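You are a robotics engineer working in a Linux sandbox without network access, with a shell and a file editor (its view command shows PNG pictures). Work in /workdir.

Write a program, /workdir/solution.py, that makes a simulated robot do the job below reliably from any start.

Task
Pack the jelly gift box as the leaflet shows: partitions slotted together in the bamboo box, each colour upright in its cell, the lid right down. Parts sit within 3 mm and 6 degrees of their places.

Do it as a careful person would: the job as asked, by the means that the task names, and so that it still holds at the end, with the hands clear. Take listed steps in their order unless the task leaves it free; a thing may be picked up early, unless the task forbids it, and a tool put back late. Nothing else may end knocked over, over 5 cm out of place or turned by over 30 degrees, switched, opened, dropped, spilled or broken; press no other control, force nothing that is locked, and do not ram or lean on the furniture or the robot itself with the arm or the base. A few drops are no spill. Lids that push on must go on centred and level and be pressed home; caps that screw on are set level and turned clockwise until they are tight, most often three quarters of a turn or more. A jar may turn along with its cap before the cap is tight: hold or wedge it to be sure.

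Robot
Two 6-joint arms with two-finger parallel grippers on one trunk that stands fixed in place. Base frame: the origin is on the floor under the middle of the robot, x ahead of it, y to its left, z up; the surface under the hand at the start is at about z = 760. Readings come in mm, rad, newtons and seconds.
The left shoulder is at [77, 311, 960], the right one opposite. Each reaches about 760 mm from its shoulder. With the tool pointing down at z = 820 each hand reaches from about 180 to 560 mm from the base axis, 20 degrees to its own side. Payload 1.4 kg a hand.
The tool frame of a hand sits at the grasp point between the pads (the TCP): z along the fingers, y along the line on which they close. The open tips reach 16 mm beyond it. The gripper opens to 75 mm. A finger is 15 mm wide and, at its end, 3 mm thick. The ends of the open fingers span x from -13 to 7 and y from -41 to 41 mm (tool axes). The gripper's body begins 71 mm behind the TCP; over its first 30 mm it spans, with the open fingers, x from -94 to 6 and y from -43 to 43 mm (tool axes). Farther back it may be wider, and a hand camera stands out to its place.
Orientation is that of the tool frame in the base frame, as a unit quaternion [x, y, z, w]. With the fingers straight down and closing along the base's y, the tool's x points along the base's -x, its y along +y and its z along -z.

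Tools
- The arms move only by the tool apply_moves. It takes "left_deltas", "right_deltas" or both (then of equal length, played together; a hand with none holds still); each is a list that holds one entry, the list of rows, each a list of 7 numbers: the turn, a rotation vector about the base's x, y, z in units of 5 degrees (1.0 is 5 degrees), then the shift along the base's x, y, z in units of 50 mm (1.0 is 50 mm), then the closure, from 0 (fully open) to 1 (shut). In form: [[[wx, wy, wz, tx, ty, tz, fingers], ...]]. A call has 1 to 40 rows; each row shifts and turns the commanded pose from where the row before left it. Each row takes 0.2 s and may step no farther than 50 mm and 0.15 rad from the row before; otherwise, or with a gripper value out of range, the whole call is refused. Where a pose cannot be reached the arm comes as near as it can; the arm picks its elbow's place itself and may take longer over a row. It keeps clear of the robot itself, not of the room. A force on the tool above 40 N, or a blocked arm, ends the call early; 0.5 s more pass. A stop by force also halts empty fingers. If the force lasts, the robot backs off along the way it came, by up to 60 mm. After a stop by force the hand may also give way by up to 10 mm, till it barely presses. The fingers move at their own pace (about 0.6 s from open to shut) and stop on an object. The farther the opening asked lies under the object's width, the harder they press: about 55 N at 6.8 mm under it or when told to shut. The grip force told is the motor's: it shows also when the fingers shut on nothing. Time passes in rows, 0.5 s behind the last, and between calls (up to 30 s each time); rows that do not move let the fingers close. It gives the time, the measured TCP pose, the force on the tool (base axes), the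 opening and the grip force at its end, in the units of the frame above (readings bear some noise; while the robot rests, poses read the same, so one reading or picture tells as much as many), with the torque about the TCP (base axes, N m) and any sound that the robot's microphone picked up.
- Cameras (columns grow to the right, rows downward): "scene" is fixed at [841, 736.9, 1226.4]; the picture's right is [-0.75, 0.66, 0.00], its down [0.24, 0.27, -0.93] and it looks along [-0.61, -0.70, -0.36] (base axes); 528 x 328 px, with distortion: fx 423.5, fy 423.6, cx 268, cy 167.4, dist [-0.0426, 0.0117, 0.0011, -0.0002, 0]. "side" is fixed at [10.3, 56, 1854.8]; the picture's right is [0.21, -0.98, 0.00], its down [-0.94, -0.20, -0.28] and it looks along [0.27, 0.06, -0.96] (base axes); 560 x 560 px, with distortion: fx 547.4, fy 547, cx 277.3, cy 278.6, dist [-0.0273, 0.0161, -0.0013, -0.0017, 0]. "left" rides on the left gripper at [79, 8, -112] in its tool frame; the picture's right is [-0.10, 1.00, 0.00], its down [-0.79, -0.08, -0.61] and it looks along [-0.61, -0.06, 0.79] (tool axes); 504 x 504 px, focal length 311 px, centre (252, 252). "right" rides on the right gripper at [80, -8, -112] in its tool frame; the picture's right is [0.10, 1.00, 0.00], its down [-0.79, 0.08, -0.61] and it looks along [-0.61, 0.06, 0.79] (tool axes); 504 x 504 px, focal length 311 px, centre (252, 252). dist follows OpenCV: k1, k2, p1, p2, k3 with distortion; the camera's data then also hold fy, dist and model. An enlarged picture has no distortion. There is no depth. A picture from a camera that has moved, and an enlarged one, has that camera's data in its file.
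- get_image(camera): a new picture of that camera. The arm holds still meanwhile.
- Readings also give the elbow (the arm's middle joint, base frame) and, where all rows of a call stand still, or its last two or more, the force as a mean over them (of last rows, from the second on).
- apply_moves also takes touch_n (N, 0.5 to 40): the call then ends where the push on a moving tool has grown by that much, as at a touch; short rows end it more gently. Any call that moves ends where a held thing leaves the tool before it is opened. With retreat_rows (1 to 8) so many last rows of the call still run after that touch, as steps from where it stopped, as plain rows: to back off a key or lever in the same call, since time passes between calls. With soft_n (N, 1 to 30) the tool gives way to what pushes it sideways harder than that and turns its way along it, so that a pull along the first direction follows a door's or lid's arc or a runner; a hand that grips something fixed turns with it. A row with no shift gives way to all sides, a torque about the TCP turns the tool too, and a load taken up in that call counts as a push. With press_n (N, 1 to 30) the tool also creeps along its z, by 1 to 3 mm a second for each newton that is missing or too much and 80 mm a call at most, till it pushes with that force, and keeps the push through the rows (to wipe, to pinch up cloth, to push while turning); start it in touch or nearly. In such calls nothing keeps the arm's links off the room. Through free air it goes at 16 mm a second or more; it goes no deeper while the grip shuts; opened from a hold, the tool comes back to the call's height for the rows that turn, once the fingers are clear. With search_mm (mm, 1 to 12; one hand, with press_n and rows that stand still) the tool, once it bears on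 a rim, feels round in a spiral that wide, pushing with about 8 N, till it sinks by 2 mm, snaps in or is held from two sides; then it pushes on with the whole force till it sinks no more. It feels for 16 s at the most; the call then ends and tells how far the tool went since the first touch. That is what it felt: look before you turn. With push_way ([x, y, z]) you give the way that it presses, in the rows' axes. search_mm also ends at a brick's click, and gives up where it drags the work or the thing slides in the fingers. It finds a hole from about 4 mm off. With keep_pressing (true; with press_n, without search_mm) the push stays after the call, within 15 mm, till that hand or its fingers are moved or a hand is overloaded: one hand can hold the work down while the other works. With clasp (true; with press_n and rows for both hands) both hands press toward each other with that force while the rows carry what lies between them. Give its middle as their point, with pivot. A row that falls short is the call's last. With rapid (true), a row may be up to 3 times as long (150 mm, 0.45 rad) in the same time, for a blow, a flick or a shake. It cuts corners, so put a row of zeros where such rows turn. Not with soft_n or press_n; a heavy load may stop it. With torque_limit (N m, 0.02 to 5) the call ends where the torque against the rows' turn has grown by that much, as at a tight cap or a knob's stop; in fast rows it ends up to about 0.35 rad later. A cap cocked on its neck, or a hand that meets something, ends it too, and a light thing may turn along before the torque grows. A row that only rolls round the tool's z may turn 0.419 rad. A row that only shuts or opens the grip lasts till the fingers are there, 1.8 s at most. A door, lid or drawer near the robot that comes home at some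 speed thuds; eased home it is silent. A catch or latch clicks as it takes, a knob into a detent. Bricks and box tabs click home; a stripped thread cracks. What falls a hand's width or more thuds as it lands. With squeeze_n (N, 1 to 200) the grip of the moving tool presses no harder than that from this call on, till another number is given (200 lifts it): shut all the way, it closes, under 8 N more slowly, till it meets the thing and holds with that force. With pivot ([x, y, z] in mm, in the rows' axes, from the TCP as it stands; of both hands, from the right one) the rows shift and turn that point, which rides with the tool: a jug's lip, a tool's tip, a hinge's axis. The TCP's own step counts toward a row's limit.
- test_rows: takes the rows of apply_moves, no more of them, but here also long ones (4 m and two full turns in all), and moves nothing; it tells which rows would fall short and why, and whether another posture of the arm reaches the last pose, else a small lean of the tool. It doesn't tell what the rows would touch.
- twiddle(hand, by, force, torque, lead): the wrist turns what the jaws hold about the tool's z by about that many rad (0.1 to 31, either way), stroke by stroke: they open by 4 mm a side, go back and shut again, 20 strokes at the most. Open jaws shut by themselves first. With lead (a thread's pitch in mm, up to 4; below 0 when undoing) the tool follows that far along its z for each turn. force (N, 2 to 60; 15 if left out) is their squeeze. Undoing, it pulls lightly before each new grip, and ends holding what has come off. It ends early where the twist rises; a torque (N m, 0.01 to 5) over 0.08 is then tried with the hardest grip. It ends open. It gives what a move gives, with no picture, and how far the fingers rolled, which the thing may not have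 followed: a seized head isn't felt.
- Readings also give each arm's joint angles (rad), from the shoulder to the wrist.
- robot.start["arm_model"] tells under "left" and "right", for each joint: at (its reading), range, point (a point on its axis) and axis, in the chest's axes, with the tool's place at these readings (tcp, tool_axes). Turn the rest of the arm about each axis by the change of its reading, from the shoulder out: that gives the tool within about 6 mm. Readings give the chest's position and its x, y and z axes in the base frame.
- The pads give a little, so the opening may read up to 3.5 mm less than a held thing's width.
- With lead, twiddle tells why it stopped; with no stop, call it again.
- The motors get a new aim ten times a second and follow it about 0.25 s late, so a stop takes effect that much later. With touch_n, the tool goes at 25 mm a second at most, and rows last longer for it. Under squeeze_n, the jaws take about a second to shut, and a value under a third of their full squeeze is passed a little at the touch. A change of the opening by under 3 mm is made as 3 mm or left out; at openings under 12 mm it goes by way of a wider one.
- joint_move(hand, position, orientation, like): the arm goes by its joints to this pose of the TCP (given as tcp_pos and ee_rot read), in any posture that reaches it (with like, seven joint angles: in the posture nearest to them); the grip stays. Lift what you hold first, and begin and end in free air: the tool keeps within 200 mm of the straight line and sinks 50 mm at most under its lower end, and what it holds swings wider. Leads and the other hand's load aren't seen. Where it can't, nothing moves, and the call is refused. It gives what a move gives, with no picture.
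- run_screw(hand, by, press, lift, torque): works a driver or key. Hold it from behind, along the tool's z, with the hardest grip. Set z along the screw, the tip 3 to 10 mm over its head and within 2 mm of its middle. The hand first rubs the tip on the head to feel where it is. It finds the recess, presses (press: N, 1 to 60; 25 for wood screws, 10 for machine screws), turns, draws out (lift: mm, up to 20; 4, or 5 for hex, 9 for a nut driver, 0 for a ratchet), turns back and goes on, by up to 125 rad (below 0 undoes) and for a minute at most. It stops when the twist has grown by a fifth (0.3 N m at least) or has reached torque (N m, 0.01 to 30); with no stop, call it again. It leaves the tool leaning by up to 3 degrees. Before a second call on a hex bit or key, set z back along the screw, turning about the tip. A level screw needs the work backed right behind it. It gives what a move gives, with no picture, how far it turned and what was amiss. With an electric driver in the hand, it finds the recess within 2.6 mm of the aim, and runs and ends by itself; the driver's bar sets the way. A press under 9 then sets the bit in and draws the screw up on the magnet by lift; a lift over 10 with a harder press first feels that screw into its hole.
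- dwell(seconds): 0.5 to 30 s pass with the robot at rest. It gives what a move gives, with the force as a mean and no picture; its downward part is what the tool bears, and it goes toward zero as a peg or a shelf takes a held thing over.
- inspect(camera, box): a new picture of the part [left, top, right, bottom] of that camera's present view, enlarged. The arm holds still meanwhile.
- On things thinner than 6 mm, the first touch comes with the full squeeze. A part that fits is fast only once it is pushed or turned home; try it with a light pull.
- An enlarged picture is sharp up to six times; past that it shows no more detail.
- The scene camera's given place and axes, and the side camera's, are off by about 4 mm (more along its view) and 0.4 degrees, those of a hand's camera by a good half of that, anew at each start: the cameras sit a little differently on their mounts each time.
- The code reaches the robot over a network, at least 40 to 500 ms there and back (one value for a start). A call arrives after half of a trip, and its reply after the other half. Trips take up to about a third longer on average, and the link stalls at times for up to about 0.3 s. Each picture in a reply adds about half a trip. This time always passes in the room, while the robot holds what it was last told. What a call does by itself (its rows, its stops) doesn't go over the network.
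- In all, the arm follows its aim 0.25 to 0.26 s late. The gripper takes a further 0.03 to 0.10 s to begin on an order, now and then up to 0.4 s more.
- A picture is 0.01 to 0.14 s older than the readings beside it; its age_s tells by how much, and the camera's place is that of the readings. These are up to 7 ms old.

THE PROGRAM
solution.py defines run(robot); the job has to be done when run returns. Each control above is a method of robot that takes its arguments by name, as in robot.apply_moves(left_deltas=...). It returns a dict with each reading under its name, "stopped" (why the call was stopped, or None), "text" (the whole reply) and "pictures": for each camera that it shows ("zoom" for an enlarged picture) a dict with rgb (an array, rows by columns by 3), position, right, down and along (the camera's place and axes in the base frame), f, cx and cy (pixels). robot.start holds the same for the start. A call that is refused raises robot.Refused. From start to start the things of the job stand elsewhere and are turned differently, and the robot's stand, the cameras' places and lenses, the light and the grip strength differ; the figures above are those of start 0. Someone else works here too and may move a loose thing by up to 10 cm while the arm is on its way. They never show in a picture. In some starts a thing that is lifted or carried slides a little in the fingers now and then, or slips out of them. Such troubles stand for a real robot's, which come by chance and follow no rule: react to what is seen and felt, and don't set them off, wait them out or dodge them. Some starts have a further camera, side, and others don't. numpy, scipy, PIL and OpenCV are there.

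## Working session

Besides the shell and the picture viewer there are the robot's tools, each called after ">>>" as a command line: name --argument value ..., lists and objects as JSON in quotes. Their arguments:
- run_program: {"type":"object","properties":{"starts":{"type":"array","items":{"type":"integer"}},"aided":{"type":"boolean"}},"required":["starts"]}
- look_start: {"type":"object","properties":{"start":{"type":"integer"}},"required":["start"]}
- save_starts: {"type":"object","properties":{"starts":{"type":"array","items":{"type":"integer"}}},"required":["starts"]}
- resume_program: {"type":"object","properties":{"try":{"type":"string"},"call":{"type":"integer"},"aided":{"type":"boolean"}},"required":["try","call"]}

Start 0 reads:
time_s: 0.0
left_tcp_pos: [262.4, 462.3, 1025.8]
left_ee_rot: [-0.003, 1.0, 0.002, 0.003]
left_contact_force: [-0.3, 0.6, -0.3]
left_moment: [-0.01, 0.01, 0.03]
left_gripper_width: 74.9
left_finger_force: 0.1
left_joint angles: [-0.583, 0.093, 0.0, 1.545, 1.494, 1.573, -0.578]
left_elbow: [96.9, 324.0, 1223.0]
right_tcp_pos: [303.8, -135.0, 978.8]
right_ee_rot: [-0.004, 1.0, -0.008, -0.004]
right_contact_force: [-0.7, -0.4, 0.4]
right_moment: [0.03, 0.04, 0.0]
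right_gripper_width: 74.9
right_finger_force: 0.0
right_joint angles: [0.527, 0.243, 0.0, 1.559, 1.354, 1.581, 0.52]
right_elbow: [132.1, -257.9, 1216.1]
chest position: [0.0, 0.0, 960.2]
chest axes: [[1.0, -0.0002, 0.0], [0.0002, 1.0, 0.0], [0.0, 0.0, 1.0]]
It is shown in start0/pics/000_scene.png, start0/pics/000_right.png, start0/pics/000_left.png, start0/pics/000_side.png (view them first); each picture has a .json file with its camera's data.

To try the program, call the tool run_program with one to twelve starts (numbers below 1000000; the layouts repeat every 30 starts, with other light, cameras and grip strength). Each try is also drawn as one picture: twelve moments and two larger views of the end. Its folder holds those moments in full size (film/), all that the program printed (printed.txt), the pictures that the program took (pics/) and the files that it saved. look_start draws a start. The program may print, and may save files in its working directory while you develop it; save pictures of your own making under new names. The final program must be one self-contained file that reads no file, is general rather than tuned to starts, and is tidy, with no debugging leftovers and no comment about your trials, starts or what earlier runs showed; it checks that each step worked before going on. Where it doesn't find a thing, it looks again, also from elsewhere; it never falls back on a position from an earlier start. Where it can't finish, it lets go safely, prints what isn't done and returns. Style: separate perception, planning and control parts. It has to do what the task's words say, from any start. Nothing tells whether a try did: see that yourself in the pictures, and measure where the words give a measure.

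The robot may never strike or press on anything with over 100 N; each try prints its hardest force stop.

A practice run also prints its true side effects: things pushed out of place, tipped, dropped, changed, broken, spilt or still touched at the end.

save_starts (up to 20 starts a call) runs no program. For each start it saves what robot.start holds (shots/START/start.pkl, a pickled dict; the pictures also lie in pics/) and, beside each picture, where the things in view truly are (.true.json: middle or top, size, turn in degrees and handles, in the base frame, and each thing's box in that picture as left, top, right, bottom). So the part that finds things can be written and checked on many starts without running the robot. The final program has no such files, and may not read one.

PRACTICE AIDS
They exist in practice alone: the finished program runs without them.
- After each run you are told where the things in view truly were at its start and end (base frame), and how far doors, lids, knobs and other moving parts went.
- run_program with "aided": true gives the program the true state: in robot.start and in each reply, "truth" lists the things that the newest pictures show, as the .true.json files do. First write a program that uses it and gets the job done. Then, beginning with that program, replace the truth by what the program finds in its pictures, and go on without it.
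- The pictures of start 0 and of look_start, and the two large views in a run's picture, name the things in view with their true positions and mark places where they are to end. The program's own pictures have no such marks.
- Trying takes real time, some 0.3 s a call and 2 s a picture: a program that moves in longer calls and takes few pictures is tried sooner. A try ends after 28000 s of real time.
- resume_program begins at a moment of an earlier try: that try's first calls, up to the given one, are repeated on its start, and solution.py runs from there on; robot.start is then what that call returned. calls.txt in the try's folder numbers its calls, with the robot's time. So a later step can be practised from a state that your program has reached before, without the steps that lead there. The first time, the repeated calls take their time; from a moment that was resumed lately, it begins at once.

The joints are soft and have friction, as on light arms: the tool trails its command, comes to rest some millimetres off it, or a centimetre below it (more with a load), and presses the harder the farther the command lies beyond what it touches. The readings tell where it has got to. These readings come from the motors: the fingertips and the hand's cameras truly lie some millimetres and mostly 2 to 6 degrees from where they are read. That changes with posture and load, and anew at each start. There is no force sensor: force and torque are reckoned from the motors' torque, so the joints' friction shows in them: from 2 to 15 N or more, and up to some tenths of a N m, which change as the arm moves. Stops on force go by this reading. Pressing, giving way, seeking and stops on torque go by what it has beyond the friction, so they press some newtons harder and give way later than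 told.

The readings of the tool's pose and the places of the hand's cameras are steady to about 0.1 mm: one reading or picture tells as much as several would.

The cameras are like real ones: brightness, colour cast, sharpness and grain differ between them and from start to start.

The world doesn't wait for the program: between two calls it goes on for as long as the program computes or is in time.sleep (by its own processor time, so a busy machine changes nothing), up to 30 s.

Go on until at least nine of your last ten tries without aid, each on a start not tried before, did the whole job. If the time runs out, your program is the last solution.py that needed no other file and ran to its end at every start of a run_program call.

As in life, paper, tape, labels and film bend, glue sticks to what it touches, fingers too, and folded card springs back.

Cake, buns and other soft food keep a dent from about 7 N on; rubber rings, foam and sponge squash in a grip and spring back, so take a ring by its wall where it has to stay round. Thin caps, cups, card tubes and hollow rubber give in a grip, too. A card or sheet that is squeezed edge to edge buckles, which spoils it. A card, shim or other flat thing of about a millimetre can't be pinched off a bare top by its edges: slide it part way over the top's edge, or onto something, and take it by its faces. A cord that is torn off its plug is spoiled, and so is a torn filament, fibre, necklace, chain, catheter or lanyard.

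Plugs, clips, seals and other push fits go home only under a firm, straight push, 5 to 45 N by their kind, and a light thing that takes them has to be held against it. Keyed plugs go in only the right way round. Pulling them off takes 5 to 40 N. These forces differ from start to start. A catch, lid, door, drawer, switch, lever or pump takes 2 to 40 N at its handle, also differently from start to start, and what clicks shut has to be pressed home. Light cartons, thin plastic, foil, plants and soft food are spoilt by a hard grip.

```bash
cd /workdir; ls -laR . | head -60; nproc; free -g; python3 -V; cat start0/pics/*.json
```

```text
.:
total 16
drwxr-xr-x  4 agent agent 4096 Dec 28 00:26 .
drwxr-xr-x 22 root  root  4096 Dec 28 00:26 ..
drwxr-xr-x  2 agent agent 4096 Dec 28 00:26 pics
drwxr-xr-x  3 agent agent 4096 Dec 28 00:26 start0

./pics:
total 8
drwxr-xr-x 2 agent agent 4096 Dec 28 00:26 .
drwxr-xr-x 4 agent agent 4096 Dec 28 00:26 ..

./start0:
total 12
drwxr-xr-x 3 agent agent 4096 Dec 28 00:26 .
drwxr-xr-x 4 agent agent 4096 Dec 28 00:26 ..
drwxr-xr-x 2 agent agent 4096 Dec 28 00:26 pics

./start0/pics:
total 1720
drwxr-xr-x 2 agent agent   4096 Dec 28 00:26 .
drwxr-xr-x 3 agent agent   4096 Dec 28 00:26 ..
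-rw-r--r-- 1 agent agent    196 Jan  1  1970 000_left.json
-rw-r--r-- 1 agent agent 499842 Jan  1  1970 000_left.png
-rw-r--r-- 1 agent agent    196 Jan  1  1970 000_right.json
-rw-r--r-- 1 agent agent 406820 Jan  1  1970 000_right.png
-rw-r--r-- 1 agent agent    274 Jan  1  1970 000_scene.json
-rw-r--r-- 1 agent agent 312472 Jan  1  1970 000_scene.png
-rw-r--r-- 1 agent agent    274 Jan  1  1970 000_side.json
-rw-r--r-- 1 agent agent 506772 Jan  1  1970 000_side.png
2
               total        used        free      shared  buff/cache   available
Mem:               3           0           3           0           0           3
Swap:              0           0           0
Python 3.13.15
{"position": [181.3, 469.2, 1136.2], "right": [0.0923, 0.9957, 0.0053], "down": [0.7831, -0.0758, 0.6173], "along": [0.615, -0.0528, -0.7868], "f": 310.6, "cx": 252.0, "cy": 252.0, "age_s": 0.026}{"position": [225.2, -141.0, 1091.5], "right": [-0.1046, 0.9944, -0.0161], "down": [0.7916, 0.0931, 0.6039], "along": [0.602, 0.0504, -0.7969], "f": 310.6, "cx": 252.0, "cy": 252.0, "age_s": 0.04}{"position": [841.0, 736.9, 1226.4], "right": [-0.7543, 0.6565, 0.0], "down": [0.2392, 0.2748, -0.9313], "along": [-0.6114, -0.7025, -0.3643], "f": 423.5, "cx": 268.0, "cy": 167.4, "fy": 423.6, "dist": [-0.0426, 0.0117, 0.0011, -0.0002, 0], "model": "radial", "age_s": 0.07}{"position": [10.3, 56.0, 1854.8], "right": [0.2062, -0.9785, 0.0], "down": [-0.9399, -0.1981, -0.2782], "along": [0.2723, 0.0574, -0.9605], "f": 547.4, "cx": 277.3, "cy": 278.6, "fy": 547.0, "dist": [-0.0273, 0.0161, -0.0013, -0.0017, 0], "model": "radial", "age_s": 0.094}
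```

View /workdir/start0/pics/000_scene.png

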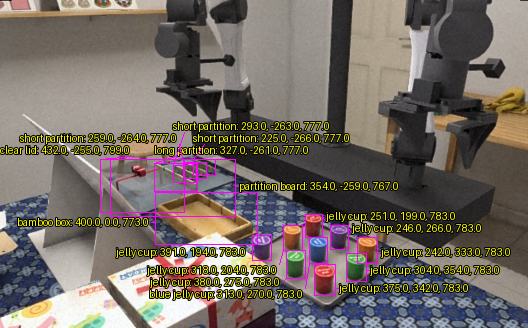

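View /workdir/start0/pics/000_side.png

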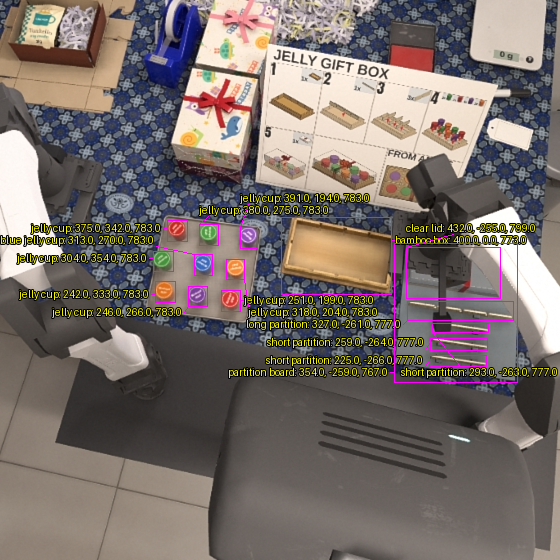

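View /workdir/start0/pics/000_left.png

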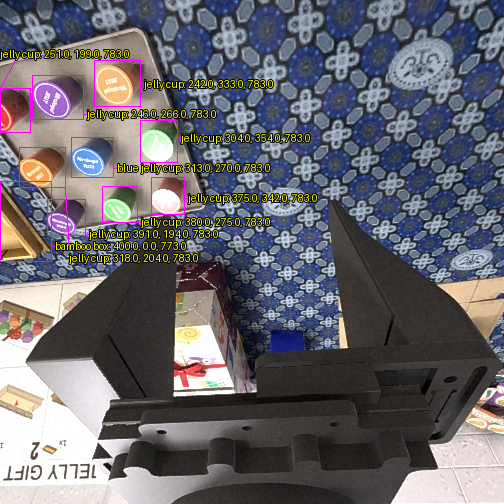

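View /workdir/start0/pics/000_right.png

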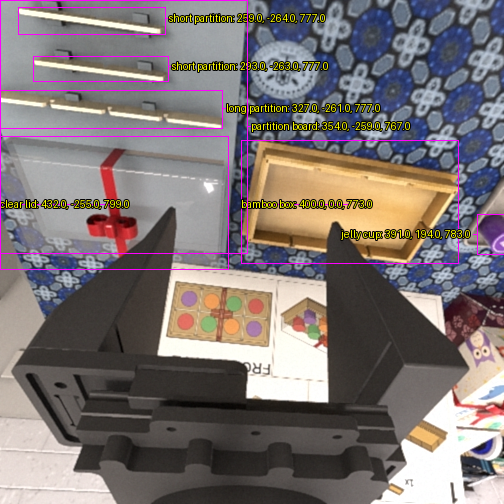

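>>> save_starts --starts '[0,1,2,3,4,5,6,7,8,9,10,11,12,13,14]'

```text
shots/0: start.pkl, pics/000_scene.true.json, pics/000_right.true.json, pics/000_left.true.json, pics/000_side.true.json
shots/1: start.pkl, pics/000_scene.true.json, pics/000_right.true.json, pics/000_left.true.json, pics/000_side.true.json
shots/2: start.pkl, pics/000_scene.true.json, pics/000_right.true.json, pics/000_left.true.json, pics/000_side.true.json
shots/3: start.pkl, pics/000_scene.true.json, pics/000_right.true.json, pics/000_left.true.json, pics/000_side.true.json
shots/4: start.pkl, pics/000_scene.true.json, pics/000_right.true.json, pics/000_left.true.json, pics/000_side.true.json
shots/5: start.pkl, pics/000_scene.true.json, pics/000_right.true.json, pics/000_left.true.json, pics/000_side.true.json
shots/6: start.pkl, pics/000_scene.true.json, pics/000_right.true.json, pics/000_left.true.json, pics/000_side.true.json
shots/7: start.pkl, pics/000_scene.true.json, pics/000_right.true.json, pics/000_left.true.json, pics/000_side.true.json
shots/8: start.pkl, pics/000_scene.true.json, pics/000_right.true.json, pics/000_left.true.json, pics/000_side.true.json
shots/9: start.pkl, pics/000_scene.true.json, pics/000_right.true.json, pics/000_left.true.json, pics/000_side.true.json
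shots/10: start.pkl, pics/000_scene.true.json, pics/000_right.true.json, pics/000_left.true.json, pics/000_side.true.json
shots/11: start.pkl, pics/000_scene.true.json, pics/000_right.true.json, pics/000_left.true.json, pics/000_side.true.json
shots/12: start.pkl, pics/000_scene.true.json, pics/000_right.true.json, pics/000_left.true.json, pics/000_side.true.json
shots/13: start.pkl, pics/000_scene.true.json, pics/000_right.true.json, pics/000_left.true.json, pics/000_side.true.json
shots/14: start.pkl, pics/000_scene.true.json, pics/000_right.true.json, pics/000_left.true.json, pics/000_side.true.json
```

>>> look_start --start 1

```text
time_s: 0.0
left_tcp_pos: [311.3, 116.2, 979.5]
left_ee_rot: [0.003, 1.0, -0.005, -0.001]
left_contact_force: [0.5, 0.1, 0.4]
left_moment: [-0.06, 0.03, 0.03]
left_gripper_width: 75.0
left_finger_force: 0.1
left_joint angles: [0.553, 0.286, 0.0, 1.497, 1.351, 1.56, 0.546]
left_elbow: [140.8, 250.1, 1213.0]
right_tcp_pos: [329.1, -216.9, 978.5]
right_ee_rot: [-0.001, 1.0, 0.006, 0.001]
right_contact_force: [-0.9, -0.2, -0.7]
right_moment: [0.02, 0.03, 0.0]
right_gripper_width: 75.0
right_finger_force: 0.1
right_joint angles: [0.253, 0.194, 0.0, 1.618, 1.325, 1.56, 0.251]
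right_elbow: [128.1, -282.2, 1219.0]
chest position: [-0.0, 0.1, 960.0]
chest axes: [[1.0, -0.0002, 0.0], [0.0002, 1.0, 0.0], [0.0, 0.0, 1.0]]
pictures: runs/002_start1/pics/000_scene.png, runs/002_start1/pics/000_right.png, runs/002_start1/pics/000_left.png, runs/002_start1/pics/000_side.png
```

```bash
cd /workdir; ls -la shots/0 shots/0/pics; cat shots/0/pics/000_side.true.json; echo; python3 -c "
import pickle
d=pickle.load(open('shots/0/start.pkl','rb'))
for k,v in d.items():
    if k=='pictures':
        for c,p in v.items(): print(c,{a:(b if a!='rgb' else b.shape) for a,b in p.items()})
    else: print(k,repr(v))
"
```

```text
shots/0:
total 2932
drwxr-xr-x  3 agent agent    4096 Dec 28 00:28 .
drwxr-xr-x 17 agent agent    4096 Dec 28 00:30 ..
drwxr-xr-x  2 agent agent    4096 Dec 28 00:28 pics
-rw-r--r--  1 agent agent 2989739 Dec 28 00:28 start.pkl

shots/0/pics:
total 1716
drwxr-xr-x 2 agent agent   4096 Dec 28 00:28 .
drwxr-xr-x 3 agent agent   4096 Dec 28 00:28 ..
-rw-r--r-- 1 agent agent    196 Jan  1  1970 000_left.json
-rw-r--r-- 1 agent agent 494586 Jan  1  1970 000_left.png
-rw-r--r-- 1 agent agent   2567 Jan  1  1970 000_left.true.json
-rw-r--r-- 1 agent agent    196 Jan  1  1970 000_right.json
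-rw-r--r-- 1 agent agent 408311 Jan  1  1970 000_right.png
-rw-r--r-- 1 agent agent   2481 Jan  1  1970 000_right.true.json
-rw-r--r-- 1 agent agent    274 Jan  1  1970 000_scene.json
-rw-r--r-- 1 agent agent 307254 Jan  1  1970 000_scene.png
-rw-r--r-- 1 agent agent   2758 Jan  1  1970 000_scene.true.json
-rw-r--r-- 1 agent agent    274 Jan  1  1970 000_side.json
-rw-r--r-- 1 agent agent 497806 Jan  1  1970 000_side.png
-rw-r--r-- 1 agent agent   2758 Jan  1  1970 000_side.true.json
{"time_s": 0.0, "things": [{"name": "bamboo box", "centre": [400.0, 0.0, 773.0], "size": [230.0, 126.0, 27.0], "yaw": -90.0, "tilt": 0, "foot_top_z": [760.0, 787.0], "box": [281, 217, 391, 294]}, {"name": "jelly cup", "centre": [242.0, 333.0, 783.0], "size": [35.0, 35.0, 38.0], "yaw": -86.0, "tilt": 0, "foot_top_z": [764.0, 802.0], "box": [155, 281, 175, 302]}, {"name": "jelly cup", "centre": [246.0, 266.0, 783.0], "size": [35.0, 35.0, 38.0], "yaw": -46.0, "tilt": 0, "foot_top_z": [764.0, 802.0], "box": [188, 286, 207, 306]}, {"name": "jelly cup", "centre": [251.0, 199.0, 783.0], "size": [35.0, 35.0, 38.0], "yaw": -6.0, "tilt": 0, "foot_top_z": [764.0, 802.0], "box": [221, 290, 240, 311]}, {"name": "jelly cup", "centre": [304.0, 354.0, 783.0], "size": [35.0, 35.0, 38.0], "yaw": 145.0, "tilt": 0, "foot_top_z": [764.0, 802.0], "box": [153, 251, 173, 271]}, {"name": "jelly cup", "centre": [318.0, 204.0, 783.0], "size": [35.0, 35.0, 38.0], "yaw": 114.0, "tilt": 0, "foot_top_z": [764.0, 802.0], "box": [226, 259, 244, 279]}, {"name": "jelly cup", "centre": [375.0, 342.0, 783.0], "size": [35.0, 35.0, 38.0], "yaw": 154.0, "tilt": 0, "foot_top_z": [764.0, 802.0], "box": [167, 220, 187, 241]}, {"name": "jelly cup", "centre": [380.0, 275.0, 783.0], "size": [35.0, 35.0, 38.0], "yaw": -166.0, "tilt": 0,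 "foot_top_z": [764.0, 802.0], "box": [199, 224, 218, 245]}, {"name": "jelly cup", "centre": [391.0, 194.0, 783.0], "size": [35.0, 35.0, 38.0], "yaw": 62.0, "tilt": 0, "foot_top_z": [764.0, 802.0], "box": [240, 227, 257, 248]}, {"name": "long partition", "centre": [327.0, -261.0, 777.0], "size": [211.0, 3.0, 22.0], "yaw": -87.0, "tilt": 0, "foot_top_z": [766.0, 788.0], "box": [407, 301, 513, 320]}, {"name": "short partition", "centre": [225.0, -266.0, 777.0], "size": [107.0, 3.0, 22.0], "yaw": -87.0, "tilt": 0, "foot_top_z": [766.0, 788.0], "box": [429, 355, 486, 366]}, {"name": "short partition", "centre": [259.0, -264.0, 777.0], "size": [107.0, 3.0, 22.0], "yaw": -87.0, "tilt": 0, "foot_top_z": [766.0, 788.0], "box": [430, 338, 487, 350]}, {"name": "short partition", "centre": [293.0, -263.0, 777.0], "size": [107.0, 3.0, 22.0], "yaw": -87.0, "tilt": 0, "foot_top_z": [766.0, 788.0], "box": [432, 323, 488, 332]}, {"name": "clear lid", "centre": [432.0, -255.0, 799.0], "size": [228.0, 124.0, 67.0], "yaw": -87.0, "tilt": 0, "foot_top_z": [766.0, 833.0], "box": [406, 247, 500, 298]}, {"name": "partition board", "centre": [354.0, -259.0, 767.0], "size": [240.0, 300.0, 14.0], "yaw": -87.0, "tilt": 0, "foot_top_z": [760.0, 774.0], "box": [394, 243, 517, 382]}, {"name": "blue jelly cup", "centre": [313.0, 270.0, 783.0], "size": [35.0, 35.0, 38.0], "yaw": 74.0, "tilt": 0, "foot_top_z": [764.0, 802.0], "box": [194, 254, 212, 275]}]}
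stopped None
text 'time_s: 0.0\nleft_tcp_pos: [262.4, 462.3, 1025.8]\nleft_ee_rot: [-0.003, 1.0, 0.002, 0.003]\nleft_contact_force: [-0.3, 0.6, -0.3]\nleft_moment: [-0.01, 0.01, 0.03]\nleft_gripper_width: 74.9\nleft_finger_force: 0.1\nleft_joint angles: [-0.583, 0.093, 0.0, 1.545, 1.494, 1.573, -0.578]\nleft_elbow: [96.9, 324.0, 1223.0]\nright_tcp_pos: [303.8, -135.0, 978.8]\nright_ee_rot: [-0.004, 1.0, -0.008, -0.004]\nright_contact_force: [-0.7, -0.4, 0.4]\nright_moment: [0.03, 0.04, 0.0]\nright_gripper_width: 74.9\nright_finger_force: 0.0\nright_joint angles: [0.527, 0.243, 0.0, 1.559, 1.354, 1.581, 0.52]\nright_elbow: [132.1, -257.9, 1216.1]\nchest position: [0.0, 0.0, 960.2]\nchest axes: [[1.0, -0.0002, 0.0], [0.0002, 1.0, 0.0], [0.0, 0.0, 1.0]]'
time_s 0.0
left_tcp_pos [262.4, 462.3, 1025.8]
left_ee_rot [-0.003, 1.0, 0.002, 0.003]
left_contact_force [-0.3, 0.6, -0.3]
left_moment [-0.01, 0.01, 0.03]
left_gripper_width 74.9
left_finger_force 0.1
left_joint angles [-0.583, 0.093, 0.0, 1.545, 1.494, 1.573, -0.578]
left_elbow [96.9, 324.0, 1223.0]
right_tcp_pos [303.8, -135.0, 978.8]
right_ee_rot [-0.004, 1.0, -0.008, -0.004]
right_contact_force [-0.7, -0.4, 0.4]
right_moment [0.03, 0.04, 0.0]
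right_gripper_width 74.9
right_finger_force 0.0
right_joint angles [0.527, 0.243, 0.0, 1.559, 1.354, 1.581, 0.52]
right_elbow [132.1, -257.9, 1216.1]
chest position [0.0, 0.0, 960.2]
chest axes [[1.0, -0.0002, 0.0], [0.0002, 1.0, 0.0], [0.0, 0.0, 1.0]]
scene {'position': array([ 841. ,  736.9, 1226.4]), 'right': array([-0.7543,  0.6565,  0.    ]), 'down': array([ 0.2392,  0.2748, -0.9313]), 'along': array([-0.6114, -0.7025, -0.3643]), 'f': 423.5, 'cx': 268.0, 'cy': 167.4, 'fy': 423.6, 'dist': array([-0.0426,  0.0117,  0.0011, -0.0002,  0.    ]), 'model': 'radial', 'age_s': 0.07, 'rgb': (328, 528, 3)}
right {'position': array([ 225.2, -141. , 1091.5]), 'right': array([-0.1046,  0.9944, -0.0161]), 'down': array([0.7916, 0.0931, 0.6039]), 'along': array([ 0.602 ,  0.0504, -0.7969]), 'f': 310.6, 'cx': 252.0, 'cy': 252.0, 'age_s': 0.04, 'rgb': (504, 504, 3)}
left {'position': array([ 181.3,  469.2, 1136.2]), 'right': array([0.0923, 0.9957, 0.0053]), 'down': array([ 0.7831, -0.0758,  0.6173]), 'along': array([ 0.615 , -0.0528, -0.7868]), 'f': 310.6, 'cx': 252.0, 'cy': 252.0, 'age_s': 0.026, 'rgb': (504, 504, 3)}
side {'position': array([  10.3,   56. , 1854.8]), 'right': array([ 0.2062, -0.9785,  0.    ]), 'down': array([-0.9399, -0.1981, -0.2782]), 'along': array([ 0.2723,  0.0574, -0.9605]), 'f': 547.4, 'cx': 277.3, 'cy': 278.6, 'fy': 547.0, 'dist': array([-0.0273,  0.0161, -0.0013, -0.0017,  0.    ]), 'model': 'radial', 'age_s': 0.094, 'rgb': (560, 560, 3)}
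arm_model {'left': {'at': [-0.58259, 0.09268, 0.0, 1.54549, 1.49383, 1.57167, -0.57788], 'range': [[-2.58309, 3.01942], [-1.53589, 2.05949], [0.0, 0.0], [0.03491, 3.05433], [-1.53589, 1.53589], [0.03491, 3.10669], [-2.05949, 2.05949]], 'point': [[60.0, 300.0, -40.9], [76.7, 311.0, 0.0], [76.7, 311.0, 0.0], [97.1, 324.4, 262.9], [304.6, 461.1, 306.3], [338.2, 483.3, 232.7], [305.5, 461.7, 197.0]], 'axis': [[0.0, 0.0, -1.0], [-0.5501, 0.8351, 0.0], [0.0, 0.0, 0.0], [-0.5501, 0.8351, 0.0], [-0.5501, 0.8351, 0.0], [0.835, 0.5501, 0.0097], [-0.0075, -0.0061, 1.0]], 'slides': [False, False, False, False, False, False, False], 'tcp': [262.4, 462.3, 65.7], 'tool_axes': [[-1.0, -0.0047, -0.0076], [-0.0047, 1.0, 0.0061], [0.0075, 0.0061, -1.0]]}, 'right': {'at': [0.52639, 0.2426, 0.0, 1.55858, 1.35507, 1.5804, 0.51976], 'range': [[-2.58309, 3.01942], [-1.53589, 2.05949], [0.0, 0.0], [0.03491, 3.05433], [-1.53589, 1.53589], [0.03491, 3.10669], [-2.05949, 2.05949]], 'point': [[60.0, -300.0, -40.9], [77.3, -289.9, 0.0], [77.3, -289.9, 0.0], [132.1, -258.1, 256.3], [350.2, -131.4, 258.7], [383.4, -112.1, 184.2], [349.0, -132.5, 149.5]], 'axis': [[0.0, 0.0, 1.0], [-0.5024, 0.8646, 0.0], [0.0, 0.0, 0.0], [-0.5024, 0.8646, 0.0], [-0.5024, 0.8646, 0.0], [-0.8645, -0.5023, 0.0147], [-0.0079, -0.0157, -0.9998]], 'slides': [False, False, False, False, False, False, False], 'tcp': [303.9, -134.8, 18.8], 'tool_axes': [[-0.9999, -0.0065, 0.008], [-0.0067, 0.9999, -0.0157], [-0.0079, -0.0157, -0.9998]]}}
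```

>>> save_starts --starts '[15,16,17,18,19]'

```text
shots/15: start.pkl, pics/000_scene.true.json, pics/000_right.true.json, pics/000_left.true.json, pics/000_side.true.json
shots/16: start.pkl, pics/000_scene.true.json, pics/000_right.true.json, pics/000_left.true.json, pics/000_side.true.json
shots/17: start.pkl, pics/000_scene.true.json, pics/000_right.true.json, pics/000_left.true.json, pics/000_side.true.json
shots/18: start.pkl, pics/000_scene.true.json, pics/000_right.true.json, pics/000_left.true.json, pics/000_side.true.json
shots/19: start.pkl, pics/000_scene.true.json, pics/000_right.true.json, pics/000_left.true.json, pics/000_side.true.json
```

```bash
cd /workdir; mkdir -p v; cat > mont.py <<'E'
import pickle,numpy as np,cv2,json,glob
from PIL import Image
def load(s): return pickle.load(open(f'shots/{s}/start.pkl','rb'))
for s in range(20):
    d=load(s)
    T={}
    for c in d['pictures']:
        for t in json.load(open(f'shots/{s}/pics/000_{c}.true.json'))['things']:
            T[(t['name'],tuple(t['centre']))]=t
    print(s,{c:p['rgb'].shape[:2] for c,p in d['pictures'].items()},d['left_tcp_pos'],d['right_tcp_pos'],d['chest position'], 'scene',d['pictures']['scene']['position'], d['pictures'].get('side',{}).get('position'))
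    cups=[t['centre'] for t in T.values() if 'cup' in t['name']]
    print('   cups',len(cups),np.min(cups,0),np.max(cups,0),set(t['name'] for t in T.values() if 'cup' in t['name']), set(tuple(t['size']) for t in T.values() if 'cup' in t['name']))
    for t in T.values():
        if 'cup' not in t['name']: print('   ',t['name'],t['centre'],t['size'],t['yaw'],t['foot_top_z'])
E
python3 mont.py
```

```text
0 {'scene': (328, 528), 'right': (504, 504), 'left': (504, 504), 'side': (560, 560)} [262.4, 462.3, 1025.8] [303.8, -135.0, 978.8] [0.0, 0.0, 960.2] scene [ 841.   736.9 1226.4] [  10.3   56.  1854.8]
   cups 9 [242. 194. 783.] [391. 354. 783.] {'blue jelly cup', 'jelly cup'} {(35.0, 35.0, 38.0)}
    bamboo box [400.0, 0.0, 773.0] [230.0, 126.0, 27.0] -90.0 [760.0, 787.0]
    long partition [327.0, -261.0, 777.0] [211.0, 3.0, 22.0] -87.0 [766.0, 788.0]
    short partition [225.0, -266.0, 777.0] [107.0, 3.0, 22.0] -87.0 [766.0, 788.0]
    short partition [259.0, -264.0, 777.0] [107.0, 3.0, 22.0] -87.0 [766.0, 788.0]
    short partition [293.0, -263.0, 777.0] [107.0, 3.0, 22.0] -87.0 [766.0, 788.0]
    clear lid [432.0, -255.0, 799.0] [228.0, 124.0, 67.0] -87.0 [766.0, 833.0]
    partition board [354.0, -259.0, 767.0] [240.0, 300.0, 14.0] -87.0 [760.0, 774.0]
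1 {'scene': (328, 528), 'right': (504, 504), 'left': (504, 504), 'side': (560, 560)} [311.3, 116.2, 979.5] [329.1, -216.9, 978.5] [-0.0, 0.1, 960.0] scene [  28.8  832.7 1084.5] [ 331.   335.5 2181.1]
   cups 9 [251. 135. 783.] [409. 298. 783.] {'blue jelly cup', 'jelly cup'} {(35.0, 35.0, 38.0)}
    bamboo box [406.0, -47.0, 773.0] [230.0, 126.0, 27.0] -89.0 [760.0, 787.0]
    long partition [305.0, -311.0, 777.0] [211.0, 3.0, 22.0] -88.0 [766.0, 788.0]
    short partition [203.0, -315.0, 777.0] [107.0, 3.0, 22.0] -88.0 [766.0, 788.0]
    short partition [237.0, -314.0, 777.0] [107.0, 3.0, 22.0] -88.0 [766.0, 788.0]
    short partition [271.0, -312.0, 777.0] [107.0, 3.0, 22.0] -88.0 [766.0, 788.0]
    clear lid [480.0, -381.0, 798.0] [228.0, 124.0, 67.0] -5.0 [760.0, 836.0]
    partition board [332.0, -310.0, 767.0] [240.0, 300.0, 14.0] -88.0 [760.0, 774.0]
2 {'scene': (328, 528), 'right': (504, 504), 'left': (504, 504), 'side': (560, 560)} [273.1, 6.7, 981.8] [296.3, -259.6, 979.5] [-0.1, -0.2, 959.9] scene [  68.2 -972.7 1163.6] [ -60.7 -340.4 2135.2]
   cups 9 [211.  71. 783.] [360. 219. 783.] {'blue jelly cup', 'jelly cup'} {(35.0, 35.0, 38.0)}
    bamboo box [394.0, -111.0, 773.0] [230.0, 126.0, 27.0] -90.0 [760.0, 787.0]
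    long partition [278.0, -370.0, 777.0] [211.0, 3.0, 22.0] -90.0 [766.0, 788.0]
    short partition [176.0, -370.0, 777.0] [107.0, 3.0, 22.0] -90.0 [766.0, 788.0]
    short partition [210.0, -370.0, 777.0] [107.0, 3.0, 22.0] -90.0 [766.0, 788.0]
    short partition [244.0, -370.0, 777.0] [107.0, 3.0, 22.0] -90.0 [766.0, 788.0]
    clear lid [383.0, -370.0, 799.0] [228.0, 124.0, 67.0] -90.0 [766.0, 833.0]
    partition board [305.0, -370.0, 767.0] [240.0, 300.0, 14.0] -90.0 [760.0, 774.0]
3 {'scene': (328, 528), 'right': (504, 504), 'left': (504, 504), 'side': (560, 560)} [263.8, 467.4, 977.6] [312.9, -123.2, 979.2] [0.0, -0.0, 960.0] scene [ -112.8 -1139.6  1125.8] [ 626.9   57.2 1850.5]
   cups 9 [364. 211. 783.] [508. 355. 783.] {'blue jelly cup', 'jelly cup'} {(35.0, 35.0, 38.0)}
    bamboo box [493.0, -6.0, 773.0] [230.0, 126.0, 27.0] -85.0 [760.0, 787.0]
    long partition [431.0, -266.0, 777.0] [211.0, 3.0, 22.0] -90.0 [766.0, 788.0]
    short partition [329.0, -266.0, 777.0] [107.0, 3.0, 22.0] -90.0 [766.0, 788.0]
    short partition [363.0, -266.0, 777.0] [107.0, 3.0, 22.0] -90.0 [766.0, 788.0]
    short partition [397.0, -266.0, 777.0] [107.0, 3.0, 22.0] -90.0 [766.0, 788.0]
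    clear lid [536.0, -267.0, 799.0] [228.0, 124.0, 67.0] -90.0 [766.0, 833.0]
    partition board [458.0, -267.0, 767.0] [240.0, 300.0, 14.0] -90.0 [760.0, 774.0]
4 {'scene': (328, 528), 'right': (504, 504), 'left': (504, 504), 'side': (560, 560)} [268.4, 57.8, 980.2] [337.0, -205.7, 979.3] [0.1, -0.0, 959.9] scene [  62.5 -865.5 1276.9] [ 809.4  -75.5 2090.7]
   cups 9 [296. 131. 783.] [444. 279. 783.] {'blue jelly cup', 'jelly cup'} {(35.0, 35.0, 38.0)}
    bamboo box [443.0, -56.0, 773.0] [230.0, 126.0, 27.0] -73.0 [760.0, 787.0]
    long partition [378.0, -320.0, 777.0] [211.0, 3.0, 22.0] -90.0 [766.0, 788.0]
    short partition [276.0, -320.0, 777.0] [107.0, 3.0, 22.0] -90.0 [766.0, 788.0]
    short partition [310.0, -320.0, 777.0] [107.0, 3.0, 22.0] -90.0 [766.0, 788.0]
    short partition [344.0, -320.0, 777.0] [107.0, 3.0, 22.0] -90.0 [766.0, 788.0]
    clear lid [483.0, -320.0, 799.0] [228.0, 124.0, 67.0] -90.0 [766.0, 833.0]
    partition board [405.0, -320.0, 767.0] [240.0, 300.0, 14.0] -90.0 [760.0, 774.0]
5 {'scene': (328, 528), 'right': (504, 504), 'left': (504, 504), 'side': (560, 560)} [292.0, 416.5, 976.9] [283.1, -176.0, 1007.9] [-0.0, -0.0, 960.0] scene [ 254.2 -982.5 1215.3] [ 130.1 -136.4 1887.8]
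   cups 9 [417.  86. 783.] [568. 242. 783.] {'blue jelly cup', 'jelly cup'} {(35.0, 35.0, 38.0)}
    bamboo box [549.0, -105.0, 773.0] [230.0, 126.0, 27.0] -99.0 [760.0, 787.0]
    long partition [460.0, -368.0, 777.0] [211.0, 3.0, 22.0] -89.0 [766.0, 788.0]
    short partition [358.0, -369.0, 777.0] [107.0, 3.0, 22.0] -89.0 [766.0, 788.0]
    short partition [392.0, -369.0, 777.0] [107.0, 3.0, 22.0] -89.0 [766.0, 788.0]
    short partition [426.0, -368.0, 777.0] [107.0, 3.0, 22.0] -89.0 [766.0, 788.0]
    clear lid [612.0, -426.0, 799.0] [228.0, 124.0, 67.0] -174.0 [766.0, 833.0]
    partition board [487.0, -367.0, 767.0] [240.0, 300.0, 14.0] -89.0 [760.0, 774.0]
6 {'scene': (328, 528), 'right': (504, 504), 'left': (504, 504), 'side': (560, 560)} [243.4, 485.8, 997.6] [264.5, -74.0, 978.2] [0.1, 0.1, 960.0] scene [-106.   774.4 1227.4] [ 171.  -173.5 1802.3]
   cups 9 [407. 256. 783.] [561. 405. 783.] {'blue jelly cup', 'jelly cup'} {(35.0, 35.0, 38.0)}
    bamboo box [564.0, 70.0, 773.0] [230.0, 126.0, 27.0] -105.0 [760.0, 787.0]
    long partition [477.0, -224.0, 777.0] [211.0, 3.0, 22.0] -91.0 [766.0, 788.0]
    short partition [375.0, -223.0, 777.0] [107.0, 3.0, 22.0] -91.0 [766.0, 788.0]
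    short partition [409.0, -223.0, 777.0] [107.0, 3.0, 22.0] -91.0 [766.0, 788.0]
    short partition [443.0, -223.0, 777.0] [107.0, 3.0, 22.0] -91.0 [766.0, 788.0]
    clear lid [582.0, -225.0, 799.0] [228.0, 124.0, 67.0] -91.0 [766.0, 833.0]
    partition board [504.0, -224.0, 767.0] [240.0, 300.0, 14.0] -91.0 [760.0, 774.0]
7 {'scene': (328, 528), 'right': (504, 504), 'left': (504, 504), 'side': (560, 560)} [265.6, 463.1, 976.7] [294.3, -149.1, 979.4] [-0.0, -0.2, 960.1] scene [  -64.  -1090.2  1363.7] [ 194.6 -165.  1839.1]
   cups 9 [370. 188. 783.] [526. 336. 783.] {'blue jelly cup', 'jelly cup'} {(35.0, 35.0, 38.0)}
    bamboo box [500.0, 0.0, 773.0] [230.0, 126.0, 27.0] -90.0 [760.0, 787.0]
    long partition [428.0, -270.0, 777.0] [211.0, 3.0, 22.0] -90.0 [766.0, 788.0]
    short partition [326.0, -270.0, 777.0] [107.0, 3.0, 22.0] -90.0 [766.0, 788.0]
    short partition [360.0, -270.0, 777.0] [107.0, 3.0, 22.0] -90.0 [766.0, 788.0]
    short partition [394.0, -270.0, 777.0] [107.0, 3.0, 22.0] -90.0 [766.0, 788.0]
    clear lid [537.0, -252.0, 799.0] [228.0, 124.0, 67.0] 85.0 [766.0, 833.0]
    partition board [455.0, -270.0, 767.0] [240.0, 300.0, 14.0] -90.0 [760.0, 774.0]
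8 {'scene': (328, 528), 'right': (504, 504), 'left': (504, 504), 'side': (560, 560)} [301.1, 141.7, 979.0] [265.9, -65.2, 978.1] [-0.1, -0.2, 960.0] scene [  -4.7  836.4 1118.8] [ 676.7   67.4 1760.7]
   cups 9 [314. 220. 783.] [460. 373. 783.] {'blue jelly cup', 'jelly cup'} {(35.0, 35.0, 38.0)}
    bamboo box [445.0, 47.0, 773.0] [230.0, 126.0, 27.0] -92.0 [760.0, 787.0]
    long partition [378.0, -220.0, 777.0] [211.0, 3.0, 22.0] -90.0 [766.0, 788.0]
    short partition [276.0, -220.0, 777.0] [107.0, 3.0, 22.0] -90.0 [766.0, 788.0]
    short partition [310.0, -220.0, 777.0] [107.0, 3.0, 22.0] -90.0 [766.0, 788.0]
    short partition [344.0, -220.0, 777.0] [107.0, 3.0, 22.0] -90.0 [766.0, 788.0]
    clear lid [483.0, -220.0, 799.0] [228.0, 124.0, 67.0] -90.0 [766.0, 833.0]
    jelly tray [387.0, 299.0, 766.0] [210.0, 210.0, 12.0] -96.0 [760.0, 772.0]
9 {'scene': (328, 528), 'right': (504, 504), 'left': (504, 504), 'side': (560, 560)} [260.7, 76.8, 979.8] [298.5, -146.4, 978.4] [-0.1, 0.0, 960.0] scene [   30.5 -1182.6  1405.1] [ 649.4  -43.4 1771.1]
   cups 9 [320. 118. 783.] [462. 269. 783.] {'blue jelly cup', 'jelly cup'} {(35.0, 35.0, 38.0)}
    bamboo box [451.0, -48.0, 773.0] [230.0, 126.0, 27.0] -90.0 [760.0, 787.0]
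    long partition [378.0, -320.0, 777.0] [211.0, 3.0, 22.0] -90.0 [766.0, 788.0]
    short partition [276.0, -320.0, 777.0] [107.0, 3.0, 22.0] -90.0 [766.0, 788.0]
    short partition [310.0, -320.0, 777.0] [107.0, 3.0, 22.0] -90.0 [766.0, 788.0]
    short partition [344.0, -320.0, 777.0] [107.0, 3.0, 22.0] -90.0 [766.0, 788.0]
    clear lid [483.0, -320.0, 799.0] [228.0, 124.0, 67.0] -90.0 [766.0, 833.0]
    jelly tray [392.0, 199.0, 766.0] [210.0, 210.0, 12.0] -93.0 [760.0, 772.0]
10 {'scene': (328, 528), 'right': (504, 504), 'left': (504, 504), 'side': (560, 560)} [297.5, 150.4, 979.0] [263.3, -466.4, 976.8] [0.0, 0.1, 960.0] scene [ 194.6  798.6 1162.2] [ 653.1 -136.7 1792.8]
   cups 9 [356. 201. 783.] [493. 337. 783.] {'blue jelly cup', 'jelly cup'} {(35.0, 35.0, 38.0)}
    bamboo box [508.0, -11.0, 773.0] [230.0, 126.0, 27.0] -88.0 [760.0, 787.0]
    long partition [432.0, -270.0, 777.0] [211.0, 3.0, 22.0] -91.0 [766.0, 788.0]
    short partition [330.0, -267.0, 777.0] [107.0, 3.0, 22.0] -91.0 [766.0, 788.0]
    short partition [364.0, -268.0, 777.0] [107.0, 3.0, 22.0] -91.0 [766.0, 788.0]
    short partition [398.0, -269.0, 777.0] [107.0, 3.0, 22.0] -91.0 [766.0, 788.0]
    clear lid [537.0, -272.0, 799.0] [228.0, 124.0, 67.0] -91.0 [766.0, 833.0]
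    jelly tray [425.0, 269.0, 766.0] [210.0, 210.0, 12.0] -91.0 [760.0, 772.0]
11 {'scene': (328, 528), 'right': (504, 504), 'left': (504, 504), 'side': (560, 560)} [273.6, 16.6, 980.3] [305.5, -249.9, 978.8] [-0.1, -0.1, 960.0] scene [  75.6 -954.  1288.9] [ 638.2 -342.3 1771.1]
   cups 9 [292.  31. 783.] [456. 194. 783.] {'blue jelly cup', 'jelly cup'} {(35.0, 35.0, 38.0)}
    bamboo box [439.0, -150.0, 773.0] [230.0, 126.0, 27.0] -88.0 [760.0, 787.0]
    long partition [382.0, -421.0, 777.0] [211.0, 3.0, 22.0] -88.0 [766.0, 788.0]
    short partition [280.0, -424.0, 777.0] [107.0, 3.0, 22.0] -88.0 [766.0, 788.0]
    short partition [314.0, -423.0, 777.0] [107.0, 3.0, 22.0] -88.0 [766.0, 788.0]
    short partition [348.0, -422.0, 777.0] [107.0, 3.0, 22.0] -88.0 [766.0, 788.0]
    clear lid [487.0, -417.0, 799.0] [228.0, 124.0, 67.0] -88.0 [766.0, 833.0]
    jelly tray [374.0, 112.0, 766.0] [210.0, 210.0, 12.0] -75.0 [760.0, 772.0]
12 {'scene': (328, 528), 'right': (504, 504), 'left': (504, 504), 'side': (560, 560)} [264.6, 464.2, 975.8] [264.5, -465.6, 976.6] [0.1, -0.0, 960.0] scene [-461.5  867.7 1324.4] [ 147.5   50.2 1848.6]
   cups 9 [352. 187. 783.] [519. 324. 783.] {'blue jelly cup', 'jelly cup'} {(35.0, 35.0, 38.0)}
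    bamboo box [514.0, 8.0, 773.0] [230.0, 126.0, 27.0] -88.0 [760.0, 787.0]
    long partition [418.0, -264.0, 777.0] [211.0, 3.0, 22.0] -90.0 [766.0, 788.0]
    short partition [316.0, -264.0, 777.0] [107.0, 3.0, 22.0] -90.0 [766.0, 788.0]
    short partition [350.0, -264.0, 777.0] [107.0, 3.0, 22.0] -90.0 [766.0, 788.0]
    short partition [384.0, -264.0, 777.0] [107.0, 3.0, 22.0] -90.0 [766.0, 788.0]
    clear lid [604.0, -297.0, 799.0] [228.0, 124.0, 67.0] 4.0 [760.0, 838.0]
    partition board [445.0, -264.0, 767.0] [240.0, 300.0, 14.0] -90.0 [760.0, 774.0]
13 {'scene': (328, 528), 'right': (504, 504), 'left': (504, 504), 'side': (560, 560)} [299.4, 405.7, 1009.1] [315.9, -235.3, 1023.0] [0.3, 0.0, 960.1] scene [ 245.8 -974.3 1178.1] [ -17.5   55.8 1867.1]
   cups 9 [245. 102. 783.] [390. 242. 783.] {'blue jelly cup', 'jelly cup'} {(35.0, 35.0, 38.0)}
    bamboo box [391.0, -77.0, 773.0] [230.0, 126.0, 27.0] -89.0 [760.0, 787.0]
    long partition [328.0, -370.0, 777.0] [211.0, 3.0, 22.0] -90.0 [766.0, 788.0]
    short partition [226.0, -370.0, 777.0] [107.0, 3.0, 22.0] -90.0 [766.0, 788.0]
    short partition [260.0, -370.0, 777.0] [107.0, 3.0, 22.0] -90.0 [766.0, 788.0]
    short partition [294.0, -370.0, 777.0] [107.0, 3.0, 22.0] -90.0 [766.0, 788.0]
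    clear lid [433.0, -370.0, 799.0] [228.0, 124.0, 67.0] -90.0 [766.0, 833.0]
    partition board [355.0, -370.0, 767.0] [240.0, 300.0, 14.0] -90.0 [760.0, 774.0]
14 {'scene': (328, 528), 'right': (504, 504), 'left': (504, 504), 'side': (560, 560)} [290.8, 416.2, 977.8] [350.6, -288.1, 978.7] [0.1, -0.1, 960.1] scene [  19.8 -920.2 1086.1] [ 413.4 -266.9 2237.2]
   cups 9 [369.  86. 783.] [516. 244. 783.] {'blue jelly cup', 'jelly cup'} {(35.0, 35.0, 38.0)}
    bamboo box [499.0, -94.0, 773.0] [230.0, 126.0, 27.0] -71.0 [760.0, 787.0]
    long partition [428.0, -370.0, 777.0] [211.0, 3.0, 22.0] -90.0 [766.0, 788.0]
    short partition [326.0, -370.0, 777.0] [107.0, 3.0, 22.0] -90.0 [766.0, 788.0]
    short partition [360.0, -370.0, 777.0] [107.0, 3.0, 22.0] -90.0 [766.0, 788.0]
    short partition [394.0, -370.0, 777.0] [107.0, 3.0, 22.0] -90.0 [766.0, 788.0]
    clear lid [533.0, -370.0, 799.0] [228.0, 124.0, 67.0] -90.0 [766.0, 833.0]
    partition board [455.0, -370.0, 767.0] [240.0, 300.0, 14.0] -90.0 [760.0, 774.0]
15 {'scene': (328, 528), 'right': (504, 504), 'left': (504, 504), 'side': (560, 560)} [295.5, 157.8, 978.8] [267.4, -58.9, 978.2] [0.2, 0.2, 960.0] scene [ -63.5  779.9 1308.4] [ 528.9  -29.6 2230.2]
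   cups 9 [362. 251. 783.] [512. 408. 783.] {'blue jelly cup', 'jelly cup'} {(35.0, 35.0, 38.0)}
    bamboo box [511.0, 67.0, 773.0] [230.0, 126.0, 27.0] -86.0 [760.0, 787.0]
    long partition [424.0, -205.0, 777.0] [211.0, 3.0, 22.0] -90.0 [766.0, 788.0]
    short partition [322.0, -204.0, 777.0] [107.0, 3.0, 22.0] -90.0 [766.0, 788.0]
    short partition [356.0, -204.0, 777.0] [107.0, 3.0, 22.0] -90.0 [766.0, 788.0]
    short partition [390.0, -205.0, 777.0] [107.0, 3.0, 22.0] -90.0 [766.0, 788.0]
    clear lid [583.0, -254.0, 799.0] [228.0, 124.0, 67.0] -7.0 [766.0, 833.0]
    jelly tray [446.0, 335.0, 766.0] [210.0, 210.0, 12.0] -108.0 [760.0, 772.0]
16 {'scene': (328, 528), 'right': (504, 504), 'left': (504, 504), 'side': (560, 560)} [272.5, 29.4, 979.6] [309.1, -363.9, 1015.7] [-0.0, -0.1, 960.0] scene [ -49.3 -938.3 1238.9] [ 590.3 -504.5 2118.5]
   cups 9 [300.  29. 783.] [452. 181. 783.] {'blue jelly cup', 'jelly cup'} {(35.0, 35.0, 38.0)}
    bamboo box [450.0, -150.0, 773.0] [230.0, 126.0, 27.0] -90.0 [760.0, 787.0]
    long partition [378.0, -409.0, 777.0] [211.0, 3.0, 22.0] -94.0 [766.0, 788.0]
    short partition [276.0, -402.0, 777.0] [107.0, 3.0, 22.0] -94.0 [766.0, 788.0]
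    short partition [310.0, -404.0, 777.0] [107.0, 3.0, 22.0] -94.0 [766.0, 788.0]
    short partition [344.0, -407.0, 777.0] [107.0, 3.0, 22.0] -94.0 [766.0, 788.0]
    clear lid [483.0, -415.0, 799.0] [228.0, 124.0, 67.0] -94.0 [766.0, 833.0]
    jelly tray [376.0, 105.0, 766.0] [210.0, 210.0, 12.0] -99.0 [760.0, 772.0]
17 {'scene': (328, 528), 'right': (504, 504), 'left': (504, 504), 'side': (560, 560)} [247.9, 482.0, 977.5] [265.1, -69.3, 978.6] [0.0, -0.2, 960.0] scene [ -32.6 -719.7 1170.6] [ 209.4  -69.8 1837.8]
   cups 9 [361. 222. 783.] [512. 372. 783.] {'blue jelly cup', 'jelly cup'} {(35.0, 35.0, 38.0)}
    bamboo box [507.0, 42.0, 773.0] [230.0, 126.0, 27.0] -95.0 [760.0, 787.0]
    long partition [428.0, -220.0, 777.0] [211.0, 3.0, 22.0] -90.0 [766.0, 788.0]
    short partition [326.0, -220.0, 777.0] [107.0, 3.0, 22.0] -90.0 [766.0, 788.0]
    short partition [360.0, -220.0, 777.0] [107.0, 3.0, 22.0] -90.0 [766.0, 788.0]
    short partition [394.0, -220.0, 777.0] [107.0, 3.0, 22.0] -90.0 [766.0, 788.0]
    clear lid [533.0, -220.0, 799.0] [228.0, 124.0, 67.0] -90.0 [766.0, 833.0]
    partition board [455.0, -220.0, 767.0] [240.0, 300.0, 14.0] -90.0 [760.0, 774.0]
18 {'scene': (328, 528), 'right': (504, 504), 'left': (504, 504), 'side': (560, 560)} [246.3, 485.2, 977.5] [268.3, -56.2, 1015.5] [0.1, -0.1, 959.8] scene [ -111.6 -1019.4  1334.3] [ 250.3 -188.1 1819.7]
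   cups 9 [409. 237. 783.] [566. 382. 783.] {'blue jelly cup', 'jelly cup'} {(35.0, 35.0, 38.0)}
    bamboo box [567.0, 60.0, 773.0] [230.0, 126.0, 27.0] -88.0 [760.0, 787.0]
    long partition [477.0, -220.0, 777.0] [211.0, 3.0, 22.0] -89.0 [766.0, 788.0]
    short partition [375.0, -221.0, 777.0] [107.0, 3.0, 22.0] -89.0 [766.0, 788.0]
    short partition [409.0, -221.0, 777.0] [107.0, 3.0, 22.0] -89.0 [766.0, 788.0]
    short partition [443.0, -221.0, 777.0] [107.0, 3.0, 22.0] -89.0 [766.0, 788.0]
    clear lid [582.0, -219.0, 799.0] [228.0, 124.0, 67.0] -89.0 [766.0, 833.0]
    jelly tray [479.0, 312.0, 766.0] [210.0, 210.0, 12.0] -88.0 [760.0, 772.0]
19 {'scene': (328, 528), 'right': (504, 504), 'left': (504, 504), 'side': (560, 560)} [310.7, 120.4, 979.0] [293.9, -157.3, 978.5] [-0.1, -0.1, 960.0] scene [ 108.9 -850.7 1275.5] [ 785.8   82.8 2144.6]
   cups 9 [251. 198. 783.] [408. 358. 783.] {'blue jelly cup', 'jelly cup'} {(35.0, 35.0, 38.0)}
    bamboo box [397.0, 0.0, 773.0] [230.0, 126.0, 27.0] -120.0 [760.0, 787.0]
    long partition [329.0, -279.0, 777.0] [211.0, 3.0, 22.0] -89.0 [766.0, 788.0]
    short partition [227.0, -280.0, 777.0] [107.0, 3.0, 22.0] -89.0 [766.0, 788.0]
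    short partition [261.0, -279.0, 777.0] [107.0, 3.0, 22.0] -89.0 [766.0, 788.0]
    short partition [295.0, -279.0, 777.0] [107.0, 3.0, 22.0] -89.0 [766.0, 788.0]
    clear lid [513.0, -298.0, 799.0] [228.0, 124.0, 67.0] -176.0 [760.0, 838.0]
    partition board [356.0, -278.0, 767.0] [240.0, 300.0, 14.0] -89.0 [760.0, 774.0]
```

```bash
cd /workdir; cat > mont.py <<'E'
import pickle,numpy as np,cv2,json,glob
from PIL import Image
def load(s): return pickle.load(open(f'shots/{s}/start.pkl','rb'))
for k in range(0,20,6):
    ims=[]
    for s in range(k,min(k+6,20)):
        d=load(s); im=d['pictures']['side']['rgb'].copy()
        im=cv2.resize(im,(640,640),interpolation=cv2.INTER_CUBIC)
        cv2.putText(im,str(s),(5,30),0,1,(255,255,0),2)
        ims.append(im)
    while len(ims)<6: ims.append(np.zeros_like(ims[0]))
    Image.fromarray(np.vstack([np.hstack(ims[:3]),np.hstack(ims[3:])])).save(f'v/side{k}.png')
E
python3 mont.py
```

```text
(no output)
```

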